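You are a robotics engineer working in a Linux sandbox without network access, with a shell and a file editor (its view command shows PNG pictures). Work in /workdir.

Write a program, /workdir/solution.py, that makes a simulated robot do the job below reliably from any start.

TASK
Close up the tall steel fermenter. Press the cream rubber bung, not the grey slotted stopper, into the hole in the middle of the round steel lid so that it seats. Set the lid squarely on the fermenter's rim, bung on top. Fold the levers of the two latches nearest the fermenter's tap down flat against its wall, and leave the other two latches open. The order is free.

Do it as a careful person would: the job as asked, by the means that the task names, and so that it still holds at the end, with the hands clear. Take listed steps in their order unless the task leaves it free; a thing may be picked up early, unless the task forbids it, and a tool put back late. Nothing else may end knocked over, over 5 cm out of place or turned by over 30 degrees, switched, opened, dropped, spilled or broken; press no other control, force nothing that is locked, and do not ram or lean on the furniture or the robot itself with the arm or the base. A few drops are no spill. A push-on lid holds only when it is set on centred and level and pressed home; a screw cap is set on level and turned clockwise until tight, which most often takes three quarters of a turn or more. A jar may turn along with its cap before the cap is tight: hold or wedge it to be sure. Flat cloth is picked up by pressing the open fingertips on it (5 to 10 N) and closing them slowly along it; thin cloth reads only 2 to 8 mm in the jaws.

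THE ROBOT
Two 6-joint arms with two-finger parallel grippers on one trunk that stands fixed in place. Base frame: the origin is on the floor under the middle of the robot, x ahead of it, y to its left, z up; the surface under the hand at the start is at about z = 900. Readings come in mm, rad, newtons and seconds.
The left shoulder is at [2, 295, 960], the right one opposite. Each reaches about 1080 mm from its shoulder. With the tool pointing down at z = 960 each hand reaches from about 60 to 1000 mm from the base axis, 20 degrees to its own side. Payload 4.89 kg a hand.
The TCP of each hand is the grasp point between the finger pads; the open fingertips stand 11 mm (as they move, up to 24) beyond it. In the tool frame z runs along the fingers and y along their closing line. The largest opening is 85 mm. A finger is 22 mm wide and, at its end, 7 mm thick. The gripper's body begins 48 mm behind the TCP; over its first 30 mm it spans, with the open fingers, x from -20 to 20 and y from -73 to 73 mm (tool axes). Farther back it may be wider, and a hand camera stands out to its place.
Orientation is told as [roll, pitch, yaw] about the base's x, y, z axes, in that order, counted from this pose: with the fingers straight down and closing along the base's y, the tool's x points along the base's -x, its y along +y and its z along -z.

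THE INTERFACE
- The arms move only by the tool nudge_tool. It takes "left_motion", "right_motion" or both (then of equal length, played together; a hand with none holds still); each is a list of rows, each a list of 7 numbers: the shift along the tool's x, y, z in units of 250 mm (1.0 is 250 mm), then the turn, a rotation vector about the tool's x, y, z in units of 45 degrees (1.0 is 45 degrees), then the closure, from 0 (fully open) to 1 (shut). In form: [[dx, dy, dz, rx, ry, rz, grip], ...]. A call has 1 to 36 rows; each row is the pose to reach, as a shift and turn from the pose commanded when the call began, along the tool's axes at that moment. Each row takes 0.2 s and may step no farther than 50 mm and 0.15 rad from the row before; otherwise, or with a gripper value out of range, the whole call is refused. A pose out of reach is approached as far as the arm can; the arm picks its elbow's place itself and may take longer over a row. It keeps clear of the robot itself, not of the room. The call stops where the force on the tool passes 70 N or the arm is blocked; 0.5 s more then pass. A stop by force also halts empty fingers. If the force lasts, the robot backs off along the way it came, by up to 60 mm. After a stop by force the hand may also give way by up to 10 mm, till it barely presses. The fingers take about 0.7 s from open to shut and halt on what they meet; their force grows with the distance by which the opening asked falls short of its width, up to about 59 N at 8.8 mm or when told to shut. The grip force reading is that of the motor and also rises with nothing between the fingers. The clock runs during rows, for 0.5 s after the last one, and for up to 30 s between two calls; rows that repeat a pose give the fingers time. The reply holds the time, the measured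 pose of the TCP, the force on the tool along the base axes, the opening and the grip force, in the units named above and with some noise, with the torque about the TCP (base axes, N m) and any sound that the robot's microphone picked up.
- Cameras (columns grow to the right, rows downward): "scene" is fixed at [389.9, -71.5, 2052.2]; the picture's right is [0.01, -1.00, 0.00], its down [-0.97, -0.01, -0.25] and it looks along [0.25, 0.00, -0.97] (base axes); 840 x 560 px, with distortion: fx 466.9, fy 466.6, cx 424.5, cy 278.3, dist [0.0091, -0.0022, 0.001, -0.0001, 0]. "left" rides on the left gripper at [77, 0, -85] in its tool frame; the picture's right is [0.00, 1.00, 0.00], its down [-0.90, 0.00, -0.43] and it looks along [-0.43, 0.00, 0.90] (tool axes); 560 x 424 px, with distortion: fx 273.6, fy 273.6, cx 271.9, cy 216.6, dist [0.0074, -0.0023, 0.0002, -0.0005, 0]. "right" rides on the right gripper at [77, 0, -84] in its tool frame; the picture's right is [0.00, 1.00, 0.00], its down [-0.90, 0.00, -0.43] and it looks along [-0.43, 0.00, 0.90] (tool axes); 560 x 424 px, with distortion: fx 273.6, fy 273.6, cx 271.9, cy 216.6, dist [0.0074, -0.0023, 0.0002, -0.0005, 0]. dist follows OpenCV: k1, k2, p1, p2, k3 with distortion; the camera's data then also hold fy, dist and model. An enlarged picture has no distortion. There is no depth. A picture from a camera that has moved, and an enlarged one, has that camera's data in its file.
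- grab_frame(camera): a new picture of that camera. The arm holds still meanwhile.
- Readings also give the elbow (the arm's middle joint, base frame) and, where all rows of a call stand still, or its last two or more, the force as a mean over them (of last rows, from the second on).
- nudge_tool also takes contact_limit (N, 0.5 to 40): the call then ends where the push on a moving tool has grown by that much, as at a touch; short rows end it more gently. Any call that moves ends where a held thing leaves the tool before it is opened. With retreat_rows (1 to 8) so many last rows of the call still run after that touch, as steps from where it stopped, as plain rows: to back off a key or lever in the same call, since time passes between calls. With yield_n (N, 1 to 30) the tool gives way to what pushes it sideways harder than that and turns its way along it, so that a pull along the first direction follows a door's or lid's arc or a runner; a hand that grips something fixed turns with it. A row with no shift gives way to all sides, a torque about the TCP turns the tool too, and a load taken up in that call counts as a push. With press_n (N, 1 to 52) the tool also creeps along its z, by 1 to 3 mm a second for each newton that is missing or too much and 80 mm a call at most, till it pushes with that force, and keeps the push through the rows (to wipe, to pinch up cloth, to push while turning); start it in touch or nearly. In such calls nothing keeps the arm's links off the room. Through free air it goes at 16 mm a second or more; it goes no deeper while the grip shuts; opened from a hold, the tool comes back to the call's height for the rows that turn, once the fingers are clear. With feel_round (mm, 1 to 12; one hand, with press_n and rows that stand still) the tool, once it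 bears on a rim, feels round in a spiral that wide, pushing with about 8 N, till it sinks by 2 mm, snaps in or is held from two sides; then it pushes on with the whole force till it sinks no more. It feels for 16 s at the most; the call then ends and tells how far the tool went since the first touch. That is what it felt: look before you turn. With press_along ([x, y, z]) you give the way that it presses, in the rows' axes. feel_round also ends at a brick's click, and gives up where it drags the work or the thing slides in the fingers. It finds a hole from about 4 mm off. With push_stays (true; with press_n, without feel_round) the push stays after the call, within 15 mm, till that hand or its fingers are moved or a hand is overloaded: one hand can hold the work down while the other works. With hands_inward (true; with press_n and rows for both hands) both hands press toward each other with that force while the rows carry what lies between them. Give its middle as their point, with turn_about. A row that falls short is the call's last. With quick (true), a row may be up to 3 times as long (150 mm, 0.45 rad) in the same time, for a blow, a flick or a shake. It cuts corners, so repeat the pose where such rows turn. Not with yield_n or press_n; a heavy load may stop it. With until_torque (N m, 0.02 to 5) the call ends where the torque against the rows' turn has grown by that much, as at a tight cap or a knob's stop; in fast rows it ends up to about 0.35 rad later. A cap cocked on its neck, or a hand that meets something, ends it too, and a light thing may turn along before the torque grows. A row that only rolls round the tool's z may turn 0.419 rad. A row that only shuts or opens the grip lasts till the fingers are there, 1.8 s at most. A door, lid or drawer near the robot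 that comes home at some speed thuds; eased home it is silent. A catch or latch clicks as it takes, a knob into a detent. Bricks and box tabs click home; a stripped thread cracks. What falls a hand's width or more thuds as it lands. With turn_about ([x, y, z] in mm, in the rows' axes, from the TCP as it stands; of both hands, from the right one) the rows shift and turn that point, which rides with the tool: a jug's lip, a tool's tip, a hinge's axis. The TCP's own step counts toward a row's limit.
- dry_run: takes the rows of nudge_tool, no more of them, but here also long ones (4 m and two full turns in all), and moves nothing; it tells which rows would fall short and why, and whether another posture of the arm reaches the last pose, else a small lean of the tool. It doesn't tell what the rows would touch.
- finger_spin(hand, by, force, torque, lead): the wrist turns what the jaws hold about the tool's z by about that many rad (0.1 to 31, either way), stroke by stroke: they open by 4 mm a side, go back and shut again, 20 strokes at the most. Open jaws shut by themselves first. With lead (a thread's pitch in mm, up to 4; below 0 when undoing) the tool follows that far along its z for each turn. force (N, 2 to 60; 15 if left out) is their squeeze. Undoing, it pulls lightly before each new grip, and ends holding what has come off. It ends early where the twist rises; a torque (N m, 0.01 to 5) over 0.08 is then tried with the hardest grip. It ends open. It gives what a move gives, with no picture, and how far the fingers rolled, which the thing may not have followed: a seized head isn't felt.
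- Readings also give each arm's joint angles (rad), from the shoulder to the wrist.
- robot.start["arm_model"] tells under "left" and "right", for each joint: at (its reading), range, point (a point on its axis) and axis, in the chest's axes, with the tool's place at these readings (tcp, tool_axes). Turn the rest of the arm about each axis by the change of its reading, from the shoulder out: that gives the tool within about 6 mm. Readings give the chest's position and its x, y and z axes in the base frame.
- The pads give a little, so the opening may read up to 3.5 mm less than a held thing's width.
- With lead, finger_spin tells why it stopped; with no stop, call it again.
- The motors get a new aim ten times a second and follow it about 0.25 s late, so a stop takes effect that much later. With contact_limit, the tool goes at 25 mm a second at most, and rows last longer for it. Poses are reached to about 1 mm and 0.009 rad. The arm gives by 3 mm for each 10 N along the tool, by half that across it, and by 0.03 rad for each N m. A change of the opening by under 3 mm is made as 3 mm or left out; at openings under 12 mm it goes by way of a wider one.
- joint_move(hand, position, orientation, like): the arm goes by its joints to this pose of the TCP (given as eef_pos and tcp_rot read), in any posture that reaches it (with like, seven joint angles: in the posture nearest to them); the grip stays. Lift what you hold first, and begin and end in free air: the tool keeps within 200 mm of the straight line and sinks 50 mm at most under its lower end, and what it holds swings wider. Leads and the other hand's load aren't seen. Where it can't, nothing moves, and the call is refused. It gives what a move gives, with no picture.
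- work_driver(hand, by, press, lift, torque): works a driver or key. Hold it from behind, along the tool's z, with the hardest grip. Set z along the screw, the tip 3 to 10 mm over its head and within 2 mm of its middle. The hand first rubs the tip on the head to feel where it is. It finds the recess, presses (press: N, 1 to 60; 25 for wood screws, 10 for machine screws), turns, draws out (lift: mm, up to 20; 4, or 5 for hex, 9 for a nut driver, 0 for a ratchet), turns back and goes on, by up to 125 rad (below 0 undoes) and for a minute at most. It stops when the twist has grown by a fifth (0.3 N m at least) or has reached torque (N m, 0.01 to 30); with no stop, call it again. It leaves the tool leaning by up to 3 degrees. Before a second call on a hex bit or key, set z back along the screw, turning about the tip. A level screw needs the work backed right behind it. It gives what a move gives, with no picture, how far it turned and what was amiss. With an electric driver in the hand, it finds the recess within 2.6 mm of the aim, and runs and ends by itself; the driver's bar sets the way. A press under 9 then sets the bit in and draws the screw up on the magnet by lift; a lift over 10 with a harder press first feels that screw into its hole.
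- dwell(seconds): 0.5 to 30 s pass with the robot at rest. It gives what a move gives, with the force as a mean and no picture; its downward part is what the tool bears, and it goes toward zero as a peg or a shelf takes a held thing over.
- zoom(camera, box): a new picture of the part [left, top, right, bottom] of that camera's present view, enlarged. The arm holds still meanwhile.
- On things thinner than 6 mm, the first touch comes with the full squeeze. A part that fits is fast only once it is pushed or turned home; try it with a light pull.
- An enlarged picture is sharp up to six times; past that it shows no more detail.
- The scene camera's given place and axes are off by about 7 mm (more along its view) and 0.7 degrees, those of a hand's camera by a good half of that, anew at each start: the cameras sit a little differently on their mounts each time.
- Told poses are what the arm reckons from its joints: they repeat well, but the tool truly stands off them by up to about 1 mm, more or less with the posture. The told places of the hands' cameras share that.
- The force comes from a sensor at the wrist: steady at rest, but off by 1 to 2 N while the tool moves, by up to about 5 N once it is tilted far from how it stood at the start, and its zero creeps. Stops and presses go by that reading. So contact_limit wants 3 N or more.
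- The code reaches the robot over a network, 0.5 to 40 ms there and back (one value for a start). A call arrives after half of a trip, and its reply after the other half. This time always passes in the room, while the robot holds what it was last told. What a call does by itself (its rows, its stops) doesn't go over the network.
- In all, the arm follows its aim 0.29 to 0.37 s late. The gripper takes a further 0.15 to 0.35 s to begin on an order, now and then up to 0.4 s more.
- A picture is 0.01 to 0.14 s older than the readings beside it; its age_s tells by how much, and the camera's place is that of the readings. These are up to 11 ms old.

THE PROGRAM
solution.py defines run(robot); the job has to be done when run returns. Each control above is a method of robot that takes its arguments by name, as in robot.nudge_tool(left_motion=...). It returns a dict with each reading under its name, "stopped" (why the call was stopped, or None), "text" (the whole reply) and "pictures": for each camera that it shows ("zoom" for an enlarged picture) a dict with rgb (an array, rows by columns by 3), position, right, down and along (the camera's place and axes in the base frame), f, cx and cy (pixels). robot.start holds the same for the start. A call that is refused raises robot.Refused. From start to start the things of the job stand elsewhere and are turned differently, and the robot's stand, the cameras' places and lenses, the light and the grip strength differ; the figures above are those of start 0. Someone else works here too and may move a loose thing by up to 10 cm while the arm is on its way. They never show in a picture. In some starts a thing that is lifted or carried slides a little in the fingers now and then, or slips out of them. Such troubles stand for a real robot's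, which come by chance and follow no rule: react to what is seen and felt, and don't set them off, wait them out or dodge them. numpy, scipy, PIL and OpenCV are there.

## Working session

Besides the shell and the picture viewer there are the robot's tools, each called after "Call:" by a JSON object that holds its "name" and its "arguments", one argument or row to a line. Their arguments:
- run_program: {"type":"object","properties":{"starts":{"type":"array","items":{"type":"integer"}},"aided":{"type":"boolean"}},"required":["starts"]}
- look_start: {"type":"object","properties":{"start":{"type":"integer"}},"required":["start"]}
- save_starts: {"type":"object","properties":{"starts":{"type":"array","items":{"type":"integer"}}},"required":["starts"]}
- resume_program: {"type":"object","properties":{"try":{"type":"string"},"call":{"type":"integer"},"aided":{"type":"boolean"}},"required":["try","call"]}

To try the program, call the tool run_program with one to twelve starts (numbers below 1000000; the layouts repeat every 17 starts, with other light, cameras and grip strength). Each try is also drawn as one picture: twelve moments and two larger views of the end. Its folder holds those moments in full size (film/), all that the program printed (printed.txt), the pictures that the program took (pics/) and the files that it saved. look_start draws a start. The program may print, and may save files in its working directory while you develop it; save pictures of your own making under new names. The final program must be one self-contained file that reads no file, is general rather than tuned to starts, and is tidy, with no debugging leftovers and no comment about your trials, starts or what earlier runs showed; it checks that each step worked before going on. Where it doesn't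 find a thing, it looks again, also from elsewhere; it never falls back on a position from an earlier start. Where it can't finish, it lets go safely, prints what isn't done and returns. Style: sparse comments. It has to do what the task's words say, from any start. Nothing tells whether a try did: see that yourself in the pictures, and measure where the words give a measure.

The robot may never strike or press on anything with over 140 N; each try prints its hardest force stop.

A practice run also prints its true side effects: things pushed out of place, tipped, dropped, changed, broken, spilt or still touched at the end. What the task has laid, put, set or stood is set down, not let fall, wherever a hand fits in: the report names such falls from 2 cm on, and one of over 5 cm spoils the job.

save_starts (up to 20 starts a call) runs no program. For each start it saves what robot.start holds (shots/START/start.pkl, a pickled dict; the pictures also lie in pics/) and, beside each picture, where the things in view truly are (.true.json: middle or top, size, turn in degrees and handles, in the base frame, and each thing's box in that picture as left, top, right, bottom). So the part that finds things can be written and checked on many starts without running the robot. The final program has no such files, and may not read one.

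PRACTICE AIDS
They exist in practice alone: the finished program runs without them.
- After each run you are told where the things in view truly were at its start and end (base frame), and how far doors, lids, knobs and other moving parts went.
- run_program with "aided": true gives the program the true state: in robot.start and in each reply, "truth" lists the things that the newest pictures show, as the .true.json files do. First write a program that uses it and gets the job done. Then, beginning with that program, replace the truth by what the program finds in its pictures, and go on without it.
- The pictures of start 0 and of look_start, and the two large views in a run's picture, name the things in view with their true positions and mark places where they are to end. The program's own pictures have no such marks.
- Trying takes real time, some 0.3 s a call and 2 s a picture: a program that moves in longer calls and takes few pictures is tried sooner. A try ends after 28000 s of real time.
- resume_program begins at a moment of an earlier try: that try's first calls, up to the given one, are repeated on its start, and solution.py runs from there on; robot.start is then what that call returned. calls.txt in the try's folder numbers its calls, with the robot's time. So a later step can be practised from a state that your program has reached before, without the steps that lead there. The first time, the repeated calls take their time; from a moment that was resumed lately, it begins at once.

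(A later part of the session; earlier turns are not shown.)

View /workdir/v/scenes0.png

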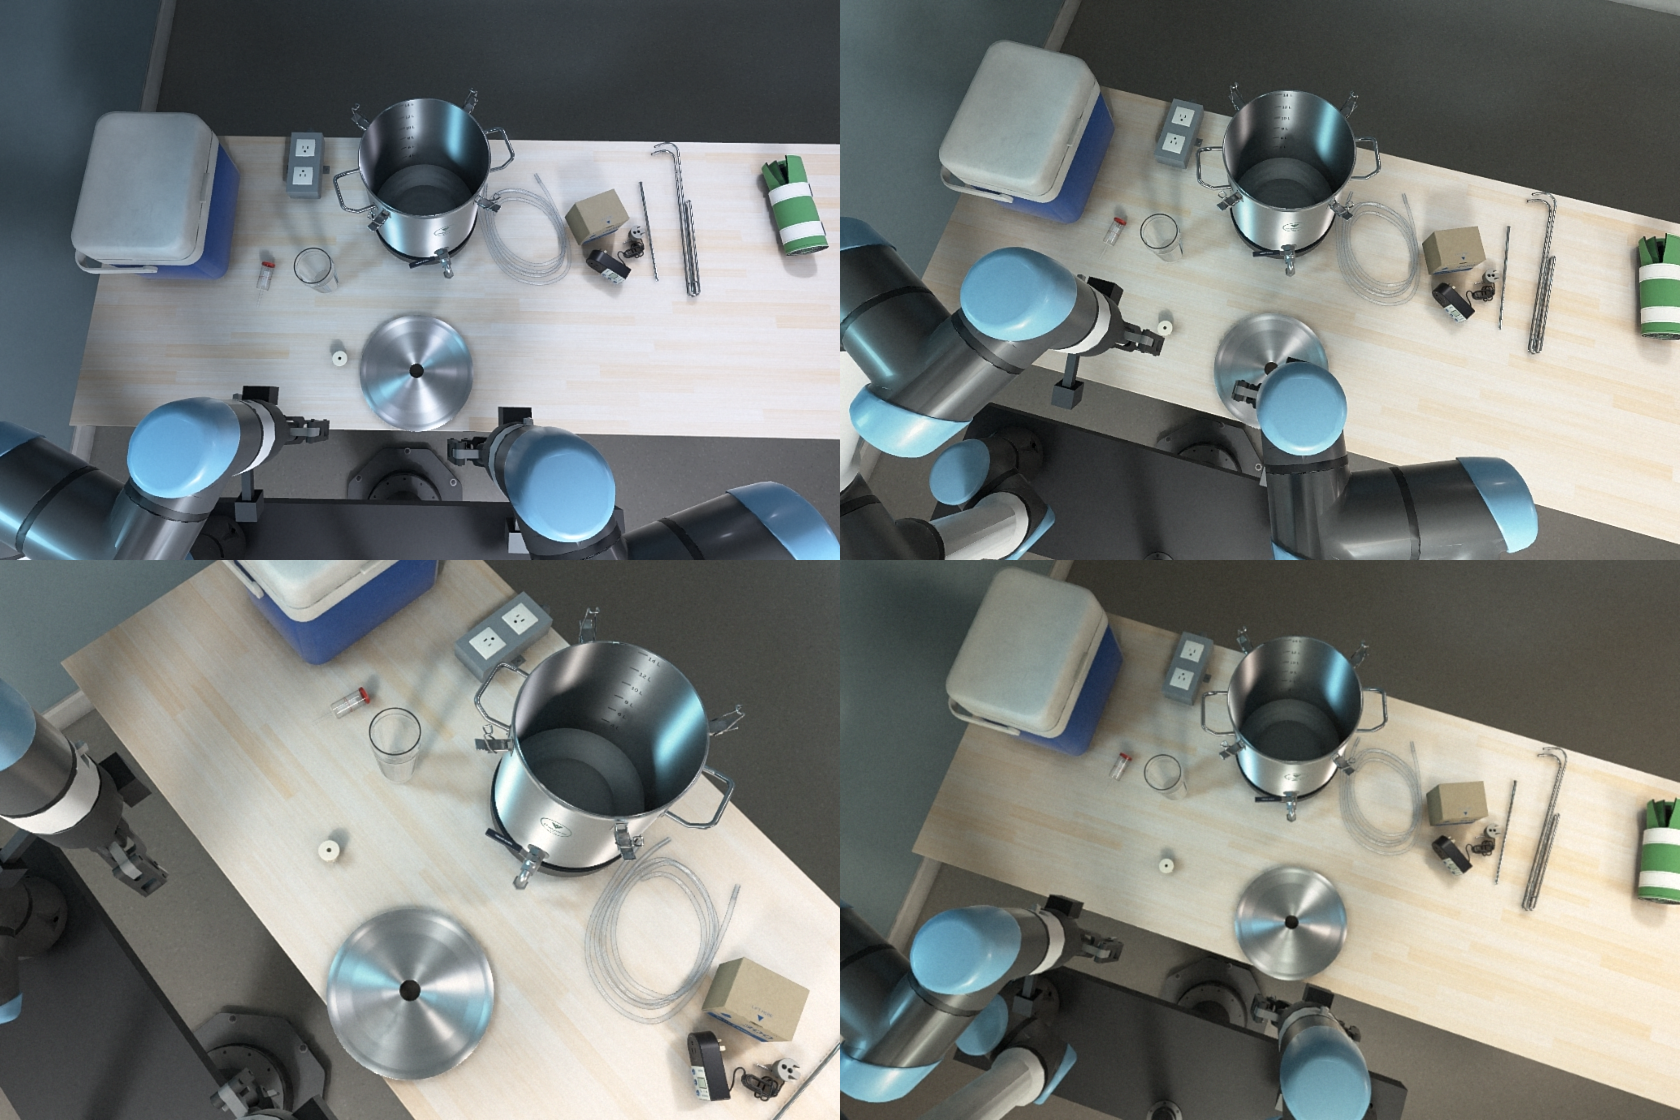

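View /workdir/v/scenes1.png

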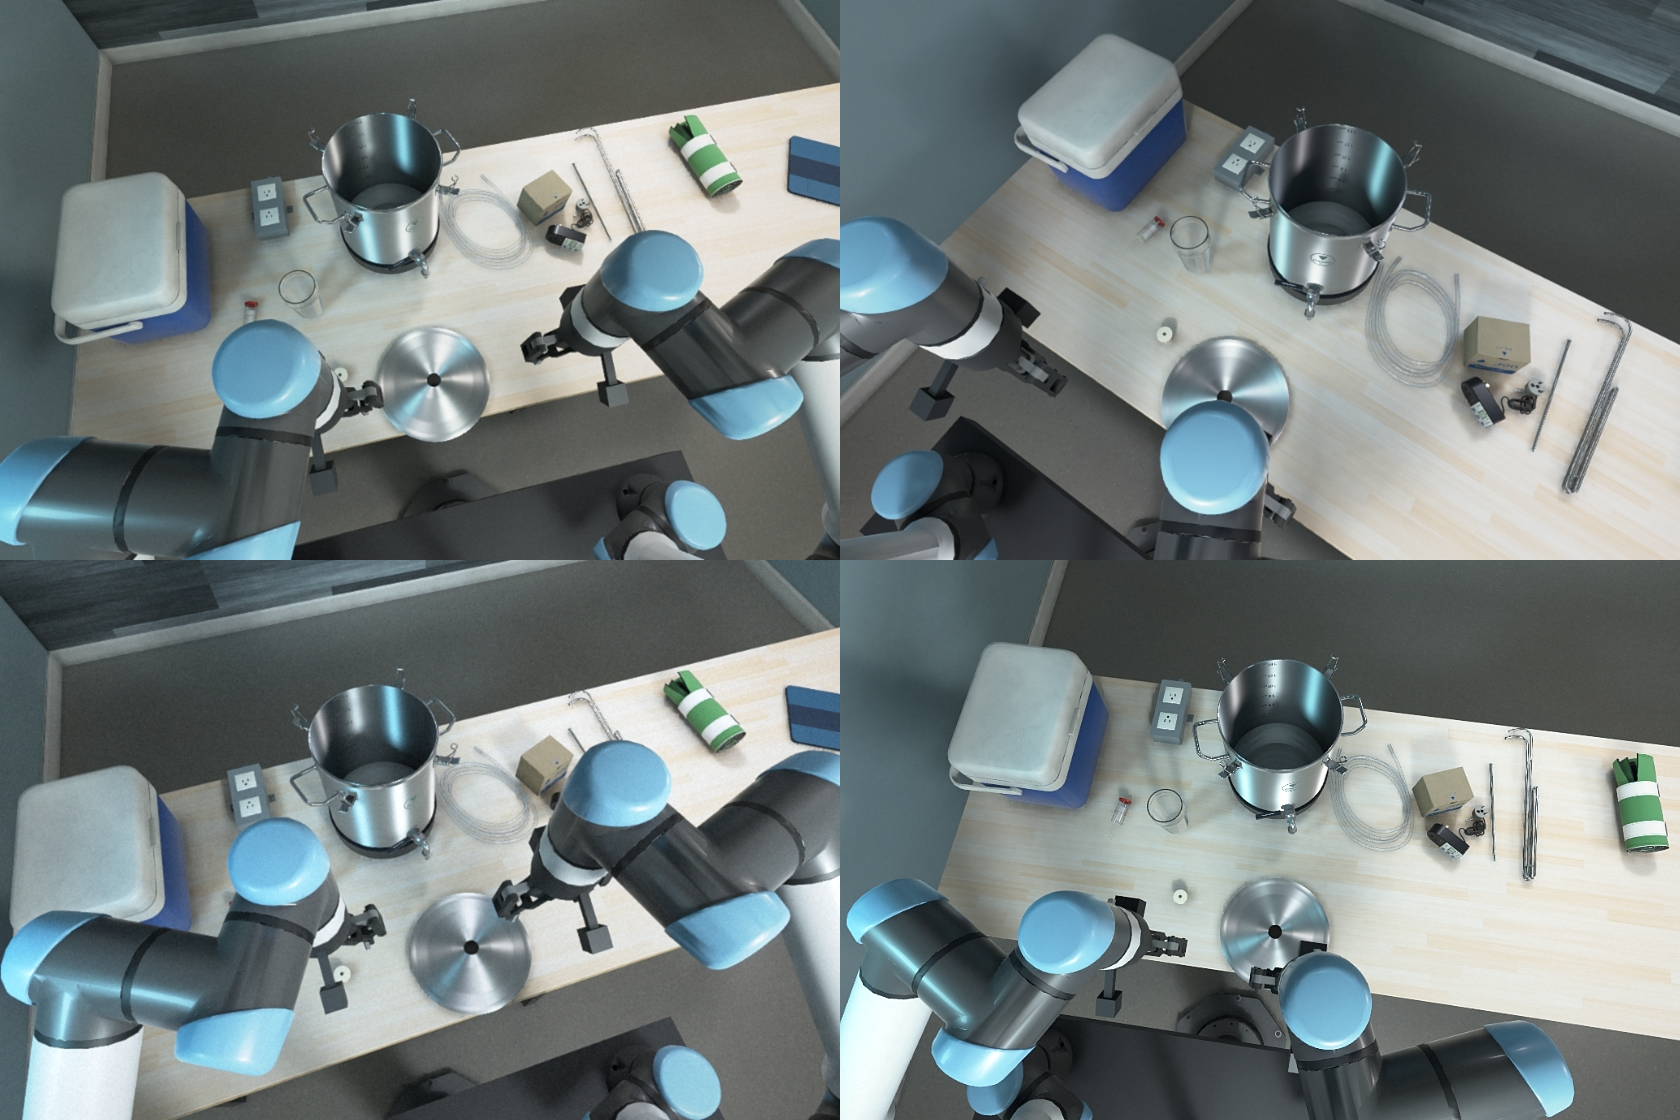

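View /workdir/v/scenes2.png

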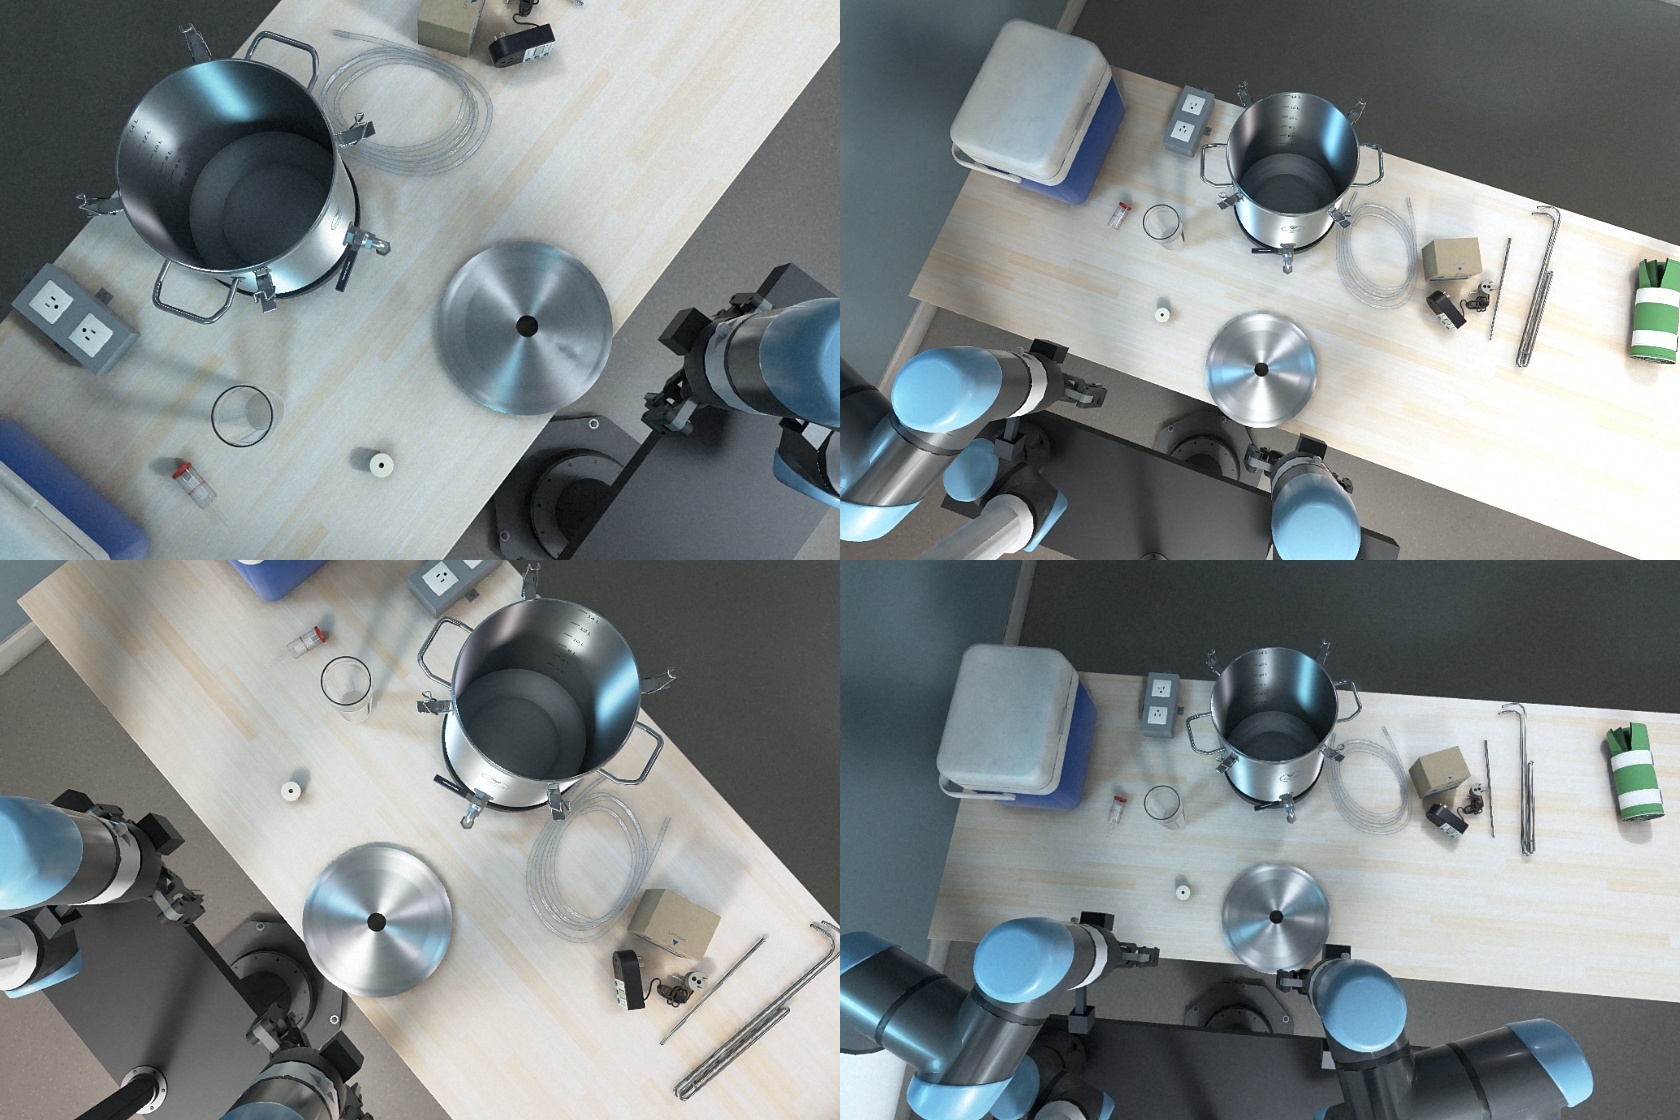

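View /workdir/v/scenes3.png

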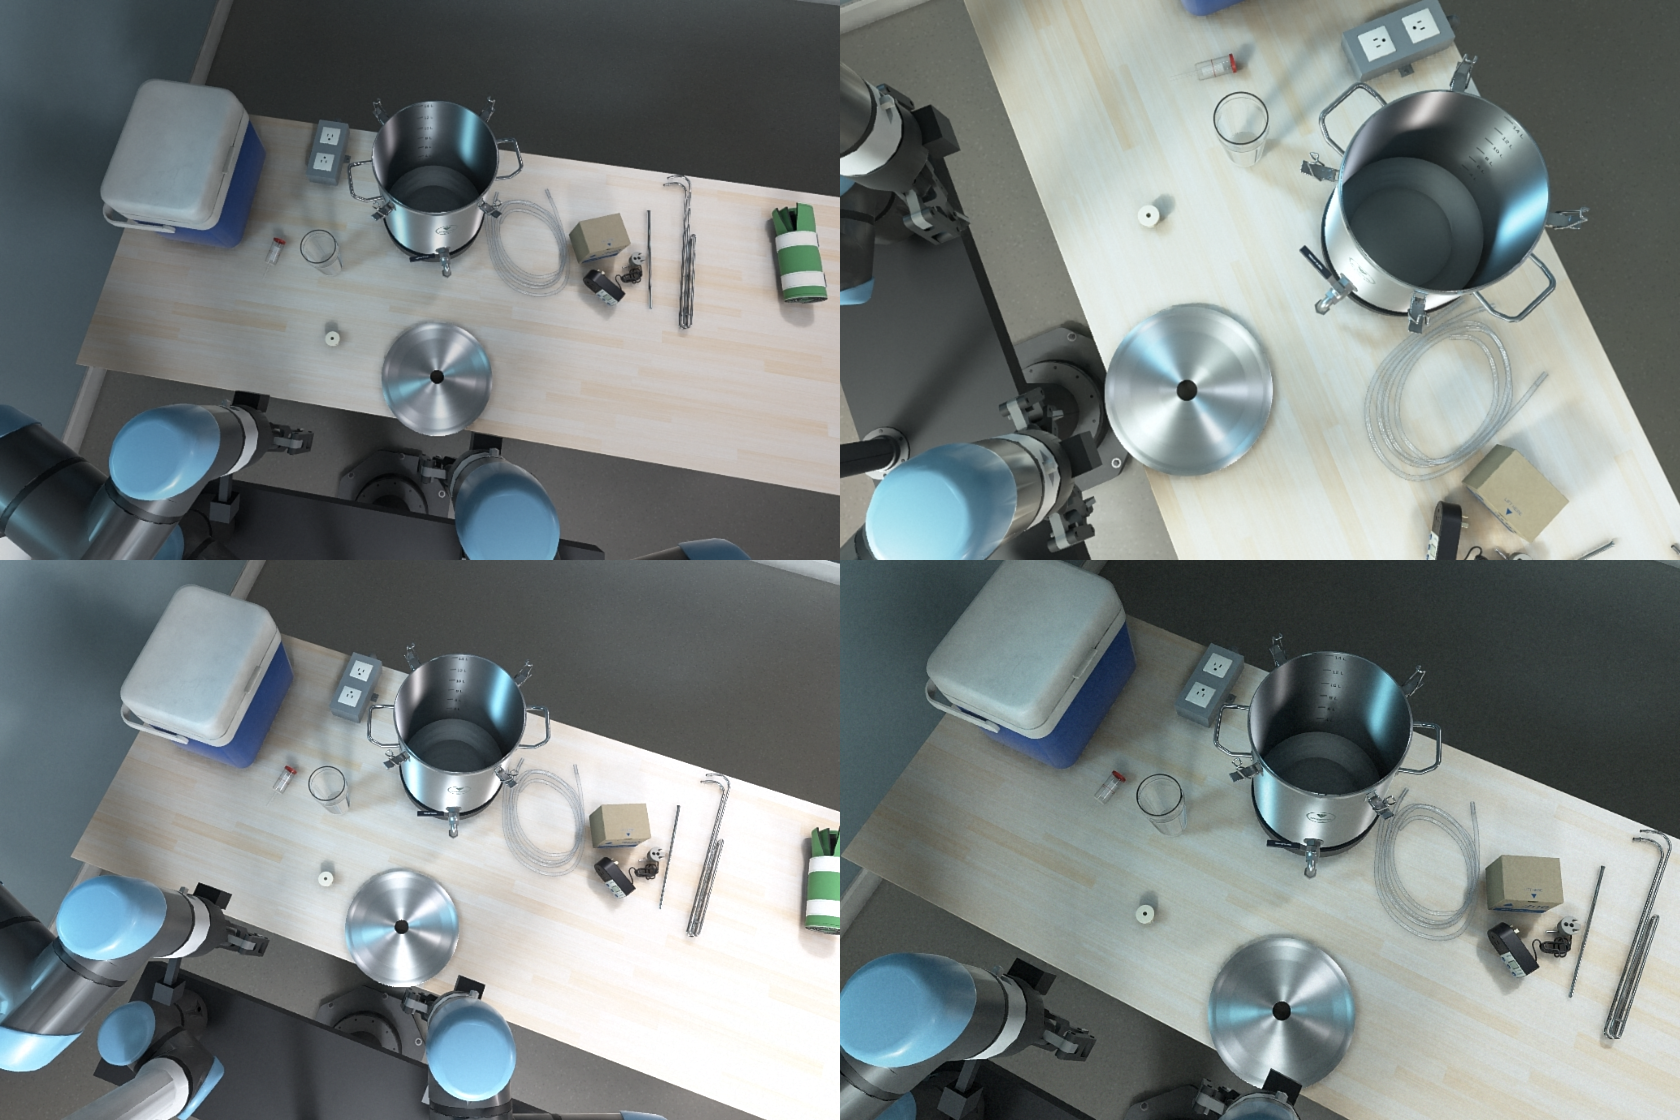

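```bash
cd /workdir; python3 -c "
import json,pickle
for s in range(17):
    for c in ('scene','left','right'):
        for t in json.load(open(f'shots/{s}/pics/000_{c}.true.json'))['things']:
            if 'latch' in t['name'] or t['name'] in('fermenter lid','fermenter rim'): continue
            print(s,c,{k:v for k,v in t.items() if k not in('moves','shut_open')})
"
```

```text
0 scene {'name': 'drilled bung', 'centre': [500.0, 130.0, 912.0], 'size': [36.0, 36.0, 25.0], 'yaw': -90.0, 'tilt': 0, 'foot_top_z': [900.0, 925.0], 'box': [332, 350, 347, 366]}
0 left {'name': 'drilled bung', 'centre': [500.0, 130.0, 912.0], 'size': [36.0, 36.0, 25.0], 'yaw': -90.0, 'tilt': 0, 'foot_top_z': [900.0, 925.0], 'box': [261, 190, 279, 210]}
0 right {'name': 'drilled bung', 'centre': [500.0, 130.0, 912.0], 'size': [36.0, 36.0, 25.0], 'yaw': -90.0, 'tilt': 0, 'foot_top_z': [900.0, 925.0], 'box': [406, 198, 427, 217]}
6 scene {'name': 'drilled bung', 'centre': [450.0, 130.0, 912.0], 'size': [36.0, 36.0, 25.0], 'yaw': -90.0, 'tilt': 0, 'foot_top_z': [900.0, 925.0], 'box': [334, 405, 351, 424]}
6 left {'name': 'drilled bung', 'centre': [450.0, 130.0, 912.0], 'size': [36.0, 36.0, 25.0], 'yaw': -90.0, 'tilt': 0, 'foot_top_z': [900.0, 925.0], 'box': [280, 162, 299, 182]}
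6 right {'name': 'drilled bung', 'centre': [450.0, 130.0, 912.0], 'size': [36.0, 36.0, 25.0], 'yaw': -90.0, 'tilt': 0, 'foot_top_z': [900.0, 925.0], 'box': [409, 176, 431, 194]}
7 scene {'name': 'drilled bung', 'centre': [500.0, 130.0, 912.0], 'size': [36.0, 36.0, 25.0], 'yaw': -90.0, 'tilt': 0, 'foot_top_z': [900.0, 925.0], 'box': [333, 329, 348, 344]}
7 left {'name': 'drilled bung', 'centre': [500.0, 130.0, 912.0], 'size': [36.0, 36.0, 25.0], 'yaw': -90.0, 'tilt': 0, 'foot_top_z': [900.0, 925.0], 'box': [287, 184, 305, 203]}
7 right {'name': 'drilled bung', 'centre': [500.0, 130.0, 912.0], 'size': [36.0, 36.0, 25.0], 'yaw': -90.0, 'tilt': 0, 'foot_top_z': [900.0, 925.0], 'box': [401, 191, 421, 210]}
```

```bash
mkdir -p /workdir/dev; cd /workdir/dev; cat > kin.py <<'EOF'
import numpy as np, pickle
from scipy.spatial.transform import Rotation as Rot
R0=np.diag([-1.,1,-1])
class Arm:
    def __init__(s,m,chest=(0,0,960)):
        s.at=np.array(m['at']);s.rng=np.array(m['range']);s.pt=np.array(m['point'])+chest;s.ax=np.array(m['axis'])
        s.tcp=np.array(m['tcp'])+chest;s.R=np.array(m['tool_axes']).T
        s.idx=[i for i in range(7) if np.linalg.norm(s.ax[i])>.5]
    def fk(s,q):
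        R=np.eye(3);t=np.zeros(3);P=[];A=[]
        for i in s.idx:
            P.append(R@s.pt[i]+t);A.append(R@s.ax[i])
            Ri=Rot.from_rotvec(s.ax[i]/np.linalg.norm(s.ax[i])*(q[i]-s.at[i])).as_matrix()
            t=t+R@(s.pt[i]-Ri@s.pt[i]);R=R@Ri
        return R@s.tcp+t,R@s.R,np.array(P),np.array(A)
    def ik(s,p,R,q0,n=60,lim=True):
        q=np.array(q0,float)
        for _ in range(n):
            pp,RR,P,A=s.fk(q)
            e=np.r_[(p-pp)/300,Rot.from_matrix(R@RR.T).as_rotvec()]
            if np.linalg.norm(e)<1e-5:break
            J=np.vstack([np.cross(A,pp-P).T/300,A.T])
            d=J.T@np.linalg.solve(J@J.T+1e-4*np.eye(6),e)
            d*=min(1,.3/np.abs(d).max())
            q[s.idx]+=d
            if lim:q=np.clip(q,s.rng[:,0],s.rng[:,1])
        return q,np.linalg.norm(e)
def tool(az,tilt,roll=0):
    "z leans by tilt from straight down toward azimuth az; roll about z (deg)"
    return (Rot.from_euler('z',az,degrees=True)*Rot.from_euler('y',-tilt,degrees=True)).as_matrix()@R0@Rot.from_euler('z',roll,degrees=True).as_matrix()
d=pickle.load(open('/workdir/shots/0/start.pkl','rb'))
ARMS={h:Arm(d['arm_model'][h]) for h in('left','right')}
EOF
python3 -c "
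from kin import *
np.set_printoptions(precision=0,suppress=True)
for h,sg in(('left',1),('right',-1)):
  a=ARMS[h]
  for F in [(917,37),(917,-63),(817,-63),(867,37)]:
    for tilt in (30,40,45,50,60):
      for az in (0,-15,-30,-45):
        q0=a.at.copy();q0[1]=.8;q0[3]=.5
        q,e=a.ik(np.array([*F,1275.]),tool(az*sg,tilt),q0,lim=False)
        if e<1e-3: print(h,F,tilt,az*sg,np.degrees(q))
"
```

```text
left (917, 37) 45 0 [ 19.  57.   0.   5. 105. 104.  14.]
left (917, 37) 45 -15 [ 16.  49.   0.  21. 115.  91.   1.]
left (917, 37) 45 -30 [ 13.  48.   0.  22. 114.  78. -12.]
left (917, 37) 45 -45 [ 10.  52.   0.  14. 105.  66. -27.]
left (917, 37) 50 0 [ 20.  49.   0.  24. 121. 105.  13.]
left (917, 37) 50 -15 [ 16.  45.   0.  32. 126.  91.   1.]
left (917, 37) 50 -30 [ 12.  44.   0.  33. 125.  77. -12.]
left (917, 37) 50 -45 [  9.  46.   0.  28. 118.  63. -25.]
left (917, 37) 60 0 [ 20.  45.   0.  38. 141. 108.  11.]
left (917, 37) 60 -15 [ 16.  41.   0.  45. 146.  91.   1.]
left (917, 37) 60 -30 [ 12.  40.   0.  46. 145.  74.  -9.]
left (917, 37) 60 -45 [  8.  42.   0.  42. 138.  59. -21.]
left (917, -63) 60 -15 [ 23.  53.   0.  23. 136.  97.   4.]
left (917, -63) 60 -30 [ 19.  50.   0.  28. 138.  81.  -5.]
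left (917, -63) 60 -45 [ 15.  52.   0.  24. 133.  65. -16.]
left (817, -63) 40 0 [ 29.  50.   0.  15. 101. 108.  23.]
left (817, -63) 40 -15 [ 26.  43.   0.  28. 111.  97.   8.]
left (817, -63) 40 -30 [ 23.  41.   0.  32. 113.  85.  -6.]
left (817, -63) 40 -45 [ 20.  42.   0.  30. 109.  74. -20.]
left (817, -63) 45 0 [ 29.  45.   0.  28. 114. 110.  22.]
left (817, -63) 45 -15 [ 26.  40.   0.  37. 121.  98.   8.]
left (817, -63) 45 -30 [ 23.  38.   0.  41. 123.  85.  -5.]
left (817, -63) 45 -45 [ 19.  38.   0.  39. 119.  72. -19.]
left (817, -63) 50 0 [ 30.  42.   0.  36. 124. 112.  20.]
left (817, -63) 50 -15 [ 26.  37.   0.  44. 131.  99.   7.]
left (817, -63) 50 -30 [ 22.  35.   0.  48. 133.  84.  -5.]
left (817, -63) 50 -45 [ 19.  36.   0.  46. 129.  70. -18.]
left (817, -63) 60 0 [ 31.  40.   0.  47. 142. 116.  17.]
left (817, -63) 60 -15 [ 27.  35.   0.  54. 149. 100.   6.]
left (817, -63) 60 -30 [ 22.  33.   0.  58. 151.  83.  -4.]
left (817, -63) 60 -45 [ 18.  34.   0.  57. 147.  67. -14.]
left (867, 37) 40 0 [ 20.  44.   0.  26. 108. 103.  16.]
left (867, 37) 40 -15 [ 17.  41.   0.  33. 113.  91.   2.]
left (867, 37) 40 -30 [ 14.  40.   0.  34. 112.  80. -12.]
left (867, 37) 40 -45 [ 11.  42.   0.  29. 106.  69. -27.]
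left (867, 37) 45 0 [ 21.  41.   0.  35. 119. 104.  15.]
left (867, 37) 45 -15 [ 17.  37.   0.  41. 124.  92.   2.]
left (867, 37) 45 -30 [ 14.  37.   0.  42. 123.  78. -12.]
left (867, 37) 45 -45 [ 10.  38.   0.  39. 116.  66. -26.]
left (867, 37) 50 0 [ 21.  38.   0.  42. 129. 106.  14.]
left (867, 37) 50 -15 [ 17.  35.   0.  48. 133.  92.   1.]
left (867, 37) 50 -30 [ 13.  34.   0.  49. 132.  77. -11.]
left (867, 37) 50 -45 [ 10.  36.   0.  46. 126.  64. -24.]
left (867, 37) 60 0 [ 22.  36.   0.  52. 147. 109.  11.]
left (867, 37) 60 -15 [ 17.  33.   0.  58. 151.  92.   1.]
left (867, 37) 60 -30 [ 13.  32.   0.  59. 150.  75.  -9.]
left (867, 37) 60 -45 [  9.  34.   0.  56. 144.  59. -20.]
right (917, 37) 50 15 [ 21.  61.   0.  -0. 111.  95.   4.]
right (917, 37) 50 30 [ 18.  55.   0.  13. 117.  81.  -8.]
right (917, 37) 60 0 [ 25.  56.   0.  17. 131. 112.  13.]
right (917, 37) 60 15 [ 22.  49.   0.  30. 139.  96.   3.]
right (917, 37) 60 30 [ 17.  47.   0.  34. 140.  79.  -6.]
right (917, 37) 60 45 [ 14.  49.   0.  30. 135.  63. -17.]
right (917, -63) 40 15 [ 14.  52.   0.  11. 103.  89.  -1.]
right (917, -63) 40 30 [ 11.  52.   0.  12. 102.  78. -15.]
right (917, -63) 45 0 [ 18.  50.   0.  19. 112. 102.  13.]
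right (917, -63) 45 15 [ 14.  45.   0.  27. 118.  89.  -1.]
right (917, -63) 45 30 [ 11.  45.   0.  28. 116.  77. -14.]
right (917, -63) 45 45 [  8.  48.   0.  21. 107.  65. -28.]
right (917, -63) 50 0 [ 18.  45.   0.  30. 124. 104.  12.]
right (917, -63) 50 15 [ 14.  42.   0.  36. 128.  89.  -1.]
right (917, -63) 50 30 [ 10.  42.   0.  37. 127.  75. -13.]
right (917, -63) 50 45 [  7.  44.   0.  32. 119.  62. -27.]
right (917, -63) 60 0 [ 18.  42.   0.  43. 144. 106.   9.]
right (917, -63) 60 15 [ 14.  39.   0.  48. 147.  89.  -0.]
right (917, -63) 60 30 [ 10.  38.   0.  49. 146.  73. -10.]
right (917, -63) 60 45 [  6.  41.   0.  45. 139.  57. -22.]
right (817, -63) 30 0 [19. 39.  0. 30. 97. 99. 16.]
right (817, -63) 30 15 [ 16.  36.   0.  35. 101.  91.   1.]
right (817, -63) 30 30 [ 14.  35.   0.  35. 100.  82. -14.]
right (817, -63) 30 45 [ 11.  37.   0.  32.  94.  74. -30.]
right (817, -63) 40 0 [ 20.  32.   0.  47. 117. 102.  15.]
right (817, -63) 40 15 [ 16.  29.   0.  51. 120.  91.   1.]
right (817, -63) 40 30 [ 13.  29.   0.  52. 119.  79. -13.]
right (817, -63) 40 45 [ 10.  30.   0.  49. 113.  68. -28.]
right (817, -63) 45 0 [ 20.  30.   0.  53. 126. 104.  15.]
right (817, -63) 45 15 [ 16.  27.   0.  57. 129.  91.   1.]
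right (817, -63) 45 30 [ 12.  27.   0.  58. 128.  78. -13.]
right (817, -63) 45 45 [  9.  28.   0.  55. 122.  65. -27.]
right (817, -63) 50 0 [ 21.  28.   0.  58. 135. 106.  14.]
right (817, -63) 50 15 [ 16.  26.   0.  62. 138.  91.   1.]
right (817, -63) 50 30 [ 12.  25.   0.  63. 137.  76. -12.]
right (817, -63) 50 45 [  8.  26.   0.  61. 131.  63. -26.]
right (817, -63) 60 0 [ 21.  27.   0.  66. 152. 108.  11.]
right (817, -63) 60 15 [ 16.  25.   0.  71. 155.  91.   1.]
right (817, -63) 60 30 [ 11.  24.   0.  72. 154.  74. -10.]
right (817, -63) 60 45 [  7.  25.   0.  69. 148.  58. -21.]
right (867, 37) 40 15 [ 22.  55.   0.   6. 101.  95.   6.]
right (867, 37) 40 30 [ 19.  51.   0.  14. 104.  83.  -8.]
right (867, 37) 40 45 [ 17.  55.   0.   6.  97.  72. -23.]
right (867, 37) 45 0 [ 26.  54.   0.  11. 106. 108.  19.]
right (867, 37) 45 15 [ 23.  46.   0.  25. 117.  95.   5.]
right (867, 37) 45 30 [ 19.  44.   0.  29. 118.  82.  -8.]
right (867, 37) 45 45 [ 16.  46.   0.  26. 113.  70. -21.]
right (867, 37) 50 0 [ 26.  48.   0.  25. 120. 110.  18.]
right (867, 37) 50 15 [ 23.  43.   0.  35. 127.  96.   5.]
right (867, 37) 50 30 [ 19.  41.   0.  38. 128.  82.  -7.]
right (867, 37) 50 45 [ 15.  42.   0.  35. 124.  68. -20.]
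right (867, 37) 60 0 [ 27.  44.   0.  39. 140. 113.  14.]
right (867, 37) 60 15 [ 23.  40.   0.  47. 146.  97.   4.]
right (867, 37) 60 30 [ 19.  38.   0.  49. 147.  80.  -6.]
right (867, 37) 60 45 [ 14.  39.   0.  47. 143.  64. -16.]
```

```bash
cd /workdir/dev; cat > base.py <<'EOF'
import numpy as np, cv2, pickle
from scipy.spatial.transform import Rotation as Rot
np.set_printoptions(precision=1,suppress=True)
R0=np.diag([-1.,1,-1])
CAM=np.array([77.,0,-85])
def tool(az,tilt,roll=0):
    return (Rot.from_euler('z',az,degrees=True)*Rot.from_euler('y',-tilt,degrees=True)).as_matrix()@R0@Rot.from_euler('z',roll,degrees=True).as_matrix()
class Bot:
    def __init__(s,robot):
        s.r=robot;s.last=robot.start
        s.grip={h:(0. if robot.start[h+'_width']>80 else 1.) for h in('left','right')}
    def pose(s,h):
        return np.array(s.last[h+'_eef_pos'],float),Rot.from_euler('xyz',s.last[h+'_tcp_rot']).as_matrix()@R0
    def force(s,h): return np.array(s.last[h+'_wrist_force'],float)
    def show(s,h,tag=''):
        L=s.last
        print(tag,h,'t',L['time'],'p',L[h+'_eef_pos'],'rot',np.degrees(L[h+'_tcp_rot']),'F',L[h+'_wrist_force'],'T',L[h+'_torque'],'w',L[h+'_width'],'g',L[h+'_grip_force'],'q',np.degrees(L[h+'_joint angles']),'stop',L['stopped'])
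    def rows(s,h,poses,grip=None):
        p0,Ra=s.pose(h)
        g=s.grip[h] if grip is None else grip
        return [[*map(float,Ra.T@(p-p0)/250),*map(float,Rot.from_matrix(Ra.T@R).as_rotvec()/(np.pi/4)),float(g)] for p,R in poses]
    def line(s,h,p,R,n):
        p0,Ra=s.pose(h);rv=Rot.from_matrix(Ra.T@R).as_rotvec()
        return [(p0+(p-p0)*k/n,Ra@Rot.from_rotvec(rv*k/n).as_matrix()) for k in range(1,n+1)]
    def count(s,h,p,R,step,turn):
        p0,Ra=s.pose(h)
        return max(1,int(np.ceil(max(np.linalg.norm(p-p0)/step,Rot.from_matrix(Ra.T@R).magnitude()/turn))))
    def move(s,h,p,R=None,grip=None,step=40,turn=.12,hold=0,**kw):
        p=np.array(p,float)
        if R is None:R=s.pose(h)[1]
        if grip is not None:s.grip[h]=grip
        while True:
            n=s.count(h,p,R,step,turn)
            P=s.line(h,p,R,n)+[(p,R)]*hold
            s.last=s.r.nudge_tool(**{h+'_motion':s.rows(h,P[:36])},**kw)
            if n<=36 or s.last['stopped']:return s.last
    def both(s,L,Rr,step=40,turn=.12,hold=0,**kw):
        n=max(s.count('left',*L,step,turn),s.count('right',*Rr,step,turn))
        s.last=s.r.nudge_tool(left_motion=s.rows('left',s.line('left',*L,n)+[L]*hold),right_motion=s.rows('right',s.line('right',*Rr,n)+[Rr]*hold),**kw)
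        return s.last
    def path(s,h,poses,**kw):
        s.last=s.r.nudge_tool(**{h+'_motion':s.rows(h,poses)},**kw);return s.last
    def jaws(s,h,g):
        s.grip[h]=g
        s.last=s.r.nudge_tool(**{h+'_motion':[[0,0,0,0,0,0,float(g)]]*3});return s.last
    def dwell(s,t=.5):
        s.last=s.r.dwell(seconds=t);return s.last
    def grab(s,c):
        return s.r.grab_frame(camera=c)['pictures'][c]
    def zoom(s,c,box):
        return s.r.zoom(camera=c,box=[int(b) for b in box])['pictures']['zoom']
    def zoom_at(s,c,pic,P,k):
        u,v=project(pic,P);H,W=pic['rgb'].shape[:2];w,h=W/k/2,H/k/2
        u=np.clip(u,w,W-w);v=np.clip(v,h,H-h)
        return s.zoom(c,[u-w,v-h,u+w,v+h])
def project(pic,P):
    d=np.asarray(P,float)-pic['position']
    z=d@pic['along']
    return np.stack([pic['cx']+pic['f']*(d@pic['right'])/z,pic['cy']+pic.get('fy',pic['f'])*(d@pic['down'])/z],-1)
EOF
cat > e1.py <<'EOF'
def run(robot):
    b=Bot(robot)
    b.both((np.array([480,230,1150.]),tool(-90,45)),(np.array([474,-290,1150.]),tool(90,45)))
    b.show('left');b.show('right')
    print(b.last['text'],b.last.keys(),b.last['pictures'].keys())
    b.both((np.array([500,200,935.]),tool(-90,45)),(np.array([474,-270,935.]),tool(90,45)))
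    b.show('left');b.show('right')
    p=b.grab('left');z=b.zoom_at('left',p,[500,130,912],6);print({k:v for k,v in z.items() if k!='rgb'},z['rgb'].shape)
    b.zoom_at('left',p,[474,-51,915],2)
    p=b.grab('right');b.zoom_at('right',p,[474,-51,915],2);b.zoom_at('right',p,[474,-51,925],6);b.zoom_at('right',p,[350,-51,910],6)
    b.grab('scene')
    b.both((np.array([450,250,1200.]),tool(-45,45)),(np.array([474,-270,1200.]),tool(55,45)))
    b.move('right',[739-185*.574,25-185*.819,1185],tool(55,45));b.show('right')
    p=b.grab('right');b.zoom_at('right',p,[739,25,1195],5)
    b.move('right',[474,-300,1200],tool(55,45))
    b.move('left',[739-185*.819,25+185*.574,1200],tool(-35,45));b.show('left')
    p=b.grab('left');b.zoom_at('left',p,[739,25,1195],5)
    b.grab('scene');b.grab('right')
EOF
cat base.py e1.py > ../solution.py
```

```text
(no output)
```

Call:
{"name": "run_program", "arguments": {
  "starts": [0],
  "aided": true
}}

```text
start 0: the program ran to its end; ended at 14 s after 20 calls; force stops 0; side effects: none; picture: runs/002_start0/film.png
truly, at the start (base frame, mm): fermenter lid middle [474.0, -51.0, 915.0], turned -90.0 degrees; fermenter rim top [867.0, -63.0, 1217.0], turned -90.0 degrees; front right lid latch middle [779.0, -191.0, 1188.0], turned to 100.0 degrees (shut 0.0, open 100.0); front left lid latch middle [739.0, 25.0, 1188.0], turned to 100.0 degrees (shut 0.0, open 100.0); front left latch bail middle [731.0, 31.0, 1227.0], turned to -118.0 degrees (shut 0.0, open -118.0); drilled bung middle [500.0, 130.0, 912.0], turned -90.0 degrees
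truly, at the end (base frame, mm): fermenter lid middle [474.0, -51.0, 915.0], turned -90.0 degrees; fermenter rim top [867.0, -63.0, 1217.0], turned -90.0 degrees; front right lid latch middle [779.0, -191.0, 1188.0], turned to 100.0 degrees (shut 0.0, open 100.0); front left lid latch middle [739.0, 25.0, 1188.0], turned to 100.0 degrees (shut 0.0, open 100.0); front left latch bail middle [731.0, 31.0, 1227.0], turned to -118.0 degrees (shut 0.0, open -118.0); pint glass middle [690.0, 180.0, 975.0], turned -90.0 degrees; fermenter valve lever middle [713.0, -69.0, 1019.0], turned to 0.0 degrees (shut 0.0, open 90.0); drilled bung middle [500.0, 130.0, 912.0], turned -90.0 degrees; front right latch bail middle [773.0, -199.0, 1227.0], turned to -118.0 degrees (shut 0.0, open -118.0); airlock middle [675.0, 332.0, 915.0], turned -99.0 degrees; airlock bell middle [694.0, 329.0, 913.0], turned -99.0 degrees; airlock cap middle [729.0, 324.0, 916.0], turned -99.0 degrees; back left lid latch middle [955.0, 65.0, 1188.0], turned to 100.0 degrees (shut 0.0, open 100.0); back left latch bail middle [961.0, 73.0, 1227.0], turned to -118.0 degrees (shut 0.0, open -118.0); fermenter middle [838.0, -73.0, 1058.0], turned -71.0 degrees; temperature controller middle [743.0, -519.0, 926.0], turned -84.0 degrees
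truly, parts that move: front right lid latch turns from 0 (shut) to 100 (open) degrees: 100 at the start, 100 to 100 on the way, 100 at the end; front left lid latch turns from 0 (shut) to 100 (open) degrees: 100 at the start, 100 to 100 on the way, 100 at the end; front left latch bail turns from 0 (shut) to -118 (open) degrees: -118 at the start, -118 to -118 on the way, -118 at the end; front right latch bail turns from 0 (shut) to -118 (open) degrees: -118 at the start, -118 to -118 on the way, -118 at the end; fermenter valve lever turns from 0 (shut) to 90 (open) degrees: 0 at the start, 0 to 0 on the way, 0 at the end; controller down key slides from 0 (shut) to 1 (open) mm: -0 at the start, -0 to -0 on the way, -0 at the end; controller set key slides from 0 (shut) to 1 (open) mm: -0 at the start, -0 to -0 on the way, -0 at the end; controller up key slides from 0 (shut) to 1 (open) mm: -0 at the start, -0 to -0 on the way, -0 at the end
 -0.13] w 85.1 g 0.0 q [ -16.1  -12.2    0.   106.3   78.6   46.9 -112.3] stop None
 right t 3.8 p [474.2, -289.9, 1150.4] rot [ -0.5 -45.1  90.3] F [-4.9, 2.1, -0.6] T [-0.15, -0.43, -0.46] w 85.1 g 0.2 q [ -24.6  -12.4    0.   104.7   69.9   49.7 -123. ] stop None
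time: 3.8
left_eef_pos: [480.4, 230.1, 1149.9]
left_tcp_rot: [0.003, -0.791, -1.573]
left_wrist_force: [1.6, -2.4, 0.3]
left_torque: [0.27, 0.12, -0.13]
left_width: 85.1
left_grip_force: 0.0
left_joint angles: [-0.281, -0.213, 0.0, 1.855, 1.372, 0.819, -1.96]
left_elbow: [-23.8, 388.0, 1375.0]
right_eef_pos: [474.2, -289.9, 1150.4]
right_tcp_rot: [-0.009, -0.787, 1.576]
right_wrist_force: [-4.9, 2.1, -0.6]
right_torque: [-0.15, -0.43, -0.46]
right_width: 85.1
right_grip_force: 0.2
right_joint angles: [-0.429, -0.216, 0.0, 1.827, 1.22, 0.867, -2.147]
right_elbow: [-20.1, -375.8, 1375.1]
left joints allow a turn about the tool's z of: [1.047, -4.887]
right joints allow a turn about the tool's z of: [5.061, -0.873]
chest position: [0.2, 0.1, 960.1]
chest axes: [[1.0, 0.0, -0.0001], [0.0, 1.0, 0.0], [0.0001, 0.0, 1.0]] dict_keys(['stopped', 'text', 'time', 'left_eef_pos', 'left_tcp_rot', 'left_wrist_force', 'left_torque', 'left_width', 'left_grip_force', 'left_joint angles', 'left_elbow', 'right_eef_pos', 'right_tcp_rot', 'right_wrist_force', 'right_torque', 'right_width', 'right_grip_force', 'right_joint angles', 'right_elbow', "left joints allow a turn about the tool's z of", "right joints allow a turn about the tool's z of", 'chest position', 'chest axes', 'truth', 'pictures']) dict_keys([])
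 left t 5.8 p [499.0, 200.9, 934.9] rot [ -0.3 -44.8 -90. ] F [1.8, -2.2, 0.5] T [0.27, 0.17, -0.16] w 85.1 g 0.1 q [ -11.3    3.8    0.   127.2  119.6   46.4 -106.1] stop None
 right t 5.8 p [472.5, -270.2, 934.5] rot [  0.3 -45.   89.8] F [-4.7, 1.9, -0.8] T [-0.1, -0.43, -0.43] w 85.1 g 0.1 q [ -21.8   -1.2    0.   129.7  107.9   49.1 -119.6] stop None
{'position': array([499.2, 314.1, 940.9]), 'right': array([ 1., -0., -0.]), 'down': array([ 0. , -0.3,  0.9]), 'along': array([-0. , -0.9, -0.3]), 'f': 1620.0, 'cx': 267.5, 'cy': -97.3, 'age_s': 0.055} (420, 560, 3)
 right t 9.8 p [632.9, -126.2, 1183.7] rot [  0.3 -44.8  54.8] F [-3.3, 1.0, -0.1] T [-0.1, -0.25, -0.34] w 85.1 g 0.1 q [  2.3   1.6   0.  100.2 132.8  55.8 -42.9] stop None
 left t 13.6 p [587.6, 131.1, 1200.0] rot [ -0.1 -45.  -34.8] F [2.9, -1.3, 0.3] T [0.14, 0.27, -0.03] w 85.1 g 0.0 q [  8.2  -6.5   0.  107.9 143.1  71.5 -19.5] stop None
```

```bash
cd /workdir/runs/002_start0; ls . pics film; cat calls.txt | cut -c1-200; cat pics/*zoom*.json | head -c 900
```

```text
.:
calls.txt
film
film.png
pics
printed.txt
solution.py

film:
00_0s.png
01_0s.png
02_6s.png
03_6s.png
04_6s.png
05_6s.png
06_12s.png
07_12s.png
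08_14s.png
09_14s.png
10_14s.png
11_14s.png

pics:
000_left.json
000_left.png
000_right.json
000_right.png
000_scene.json
000_scene.png
004_left.json
004_left.png
005_zoom.json
005_zoom.png
006_zoom.json
006_zoom.png
007_right.json
007_right.png
008_zoom.json
008_zoom.png
009_zoom.json
009_zoom.png
010_zoom.json
010_zoom.png
011_scene.json
011_scene.png
014_right.json
014_right.png
015_zoom.json
015_zoom.png
019_left.json
019_left.png
020_zoom.json
020_zoom.png
021_scene.json
021_scene.png
022_right.json
022_right.png
1 3.8 s nudge_tool
2 5.8 s nudge_tool
3 5.8 s grab_frame
4 5.8 s zoom
5 5.8 s zoom
6 5.8 s grab_frame
7 5.8 s zoom
8 5.8 s zoom
9 5.8 s zoom
10 5.8 s grab_frame
11 7.9 s nudge_tool
12 9.8 s nudge_tool
13 9.8 s grab_frame
14 9.8 s zoom
15 11.9 s nudge_tool
16 13.6 s nudge_tool
17 13.6 s grab_frame
18 13.6 s zoom
19 13.6 s grab_frame
20 13.7 s grab_frame
{"position": [499.2, 314.1, 940.9], "right": [1.0, -0.0047, -0.0024], "down": [0.0007, -0.3375, 0.9414], "along": [-0.0053, -0.9414, -0.3375], "f": 1620.0, "cx": 267.5, "cy": -97.3, "age_s": 0.055}{"position": [499.2, 314.1, 940.9], "right": [1.0, -0.0047, -0.0022], "down": [0.0006, -0.3376, 0.9413], "along": [-0.0052, -0.9413, -0.3376], "f": 543.4, "cx": 317.0, "cy": 58.8, "age_s": 0.042}{"position": [472.6, -383.9, 940.2], "right": [-1.0, -0.0006, 0.0028], "down": [0.0024, 0.3355, 0.942], "along": [-0.0015, 0.942, -0.3355], "f": 543.4, "cx": 283.4, "cy": 62.7, "age_s": 0.046}{"position": [472.6, -383.9, 940.2], "right": [-1.0, -0.0006, 0.0028], "down": [0.0024, 0.3355, 0.942], "along": [-0.0015, 0.942, -0.3355], "f": 1621.9, "cx": 291.1, "cy": -280.9, "age_s": 0.046}{"position": [472.5, -383.9, 940.2], "right": [-1.0, -0.0008, 0.0029], "down": [0.0025, 0.336, 0.9419], "along": [-0.0018
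```

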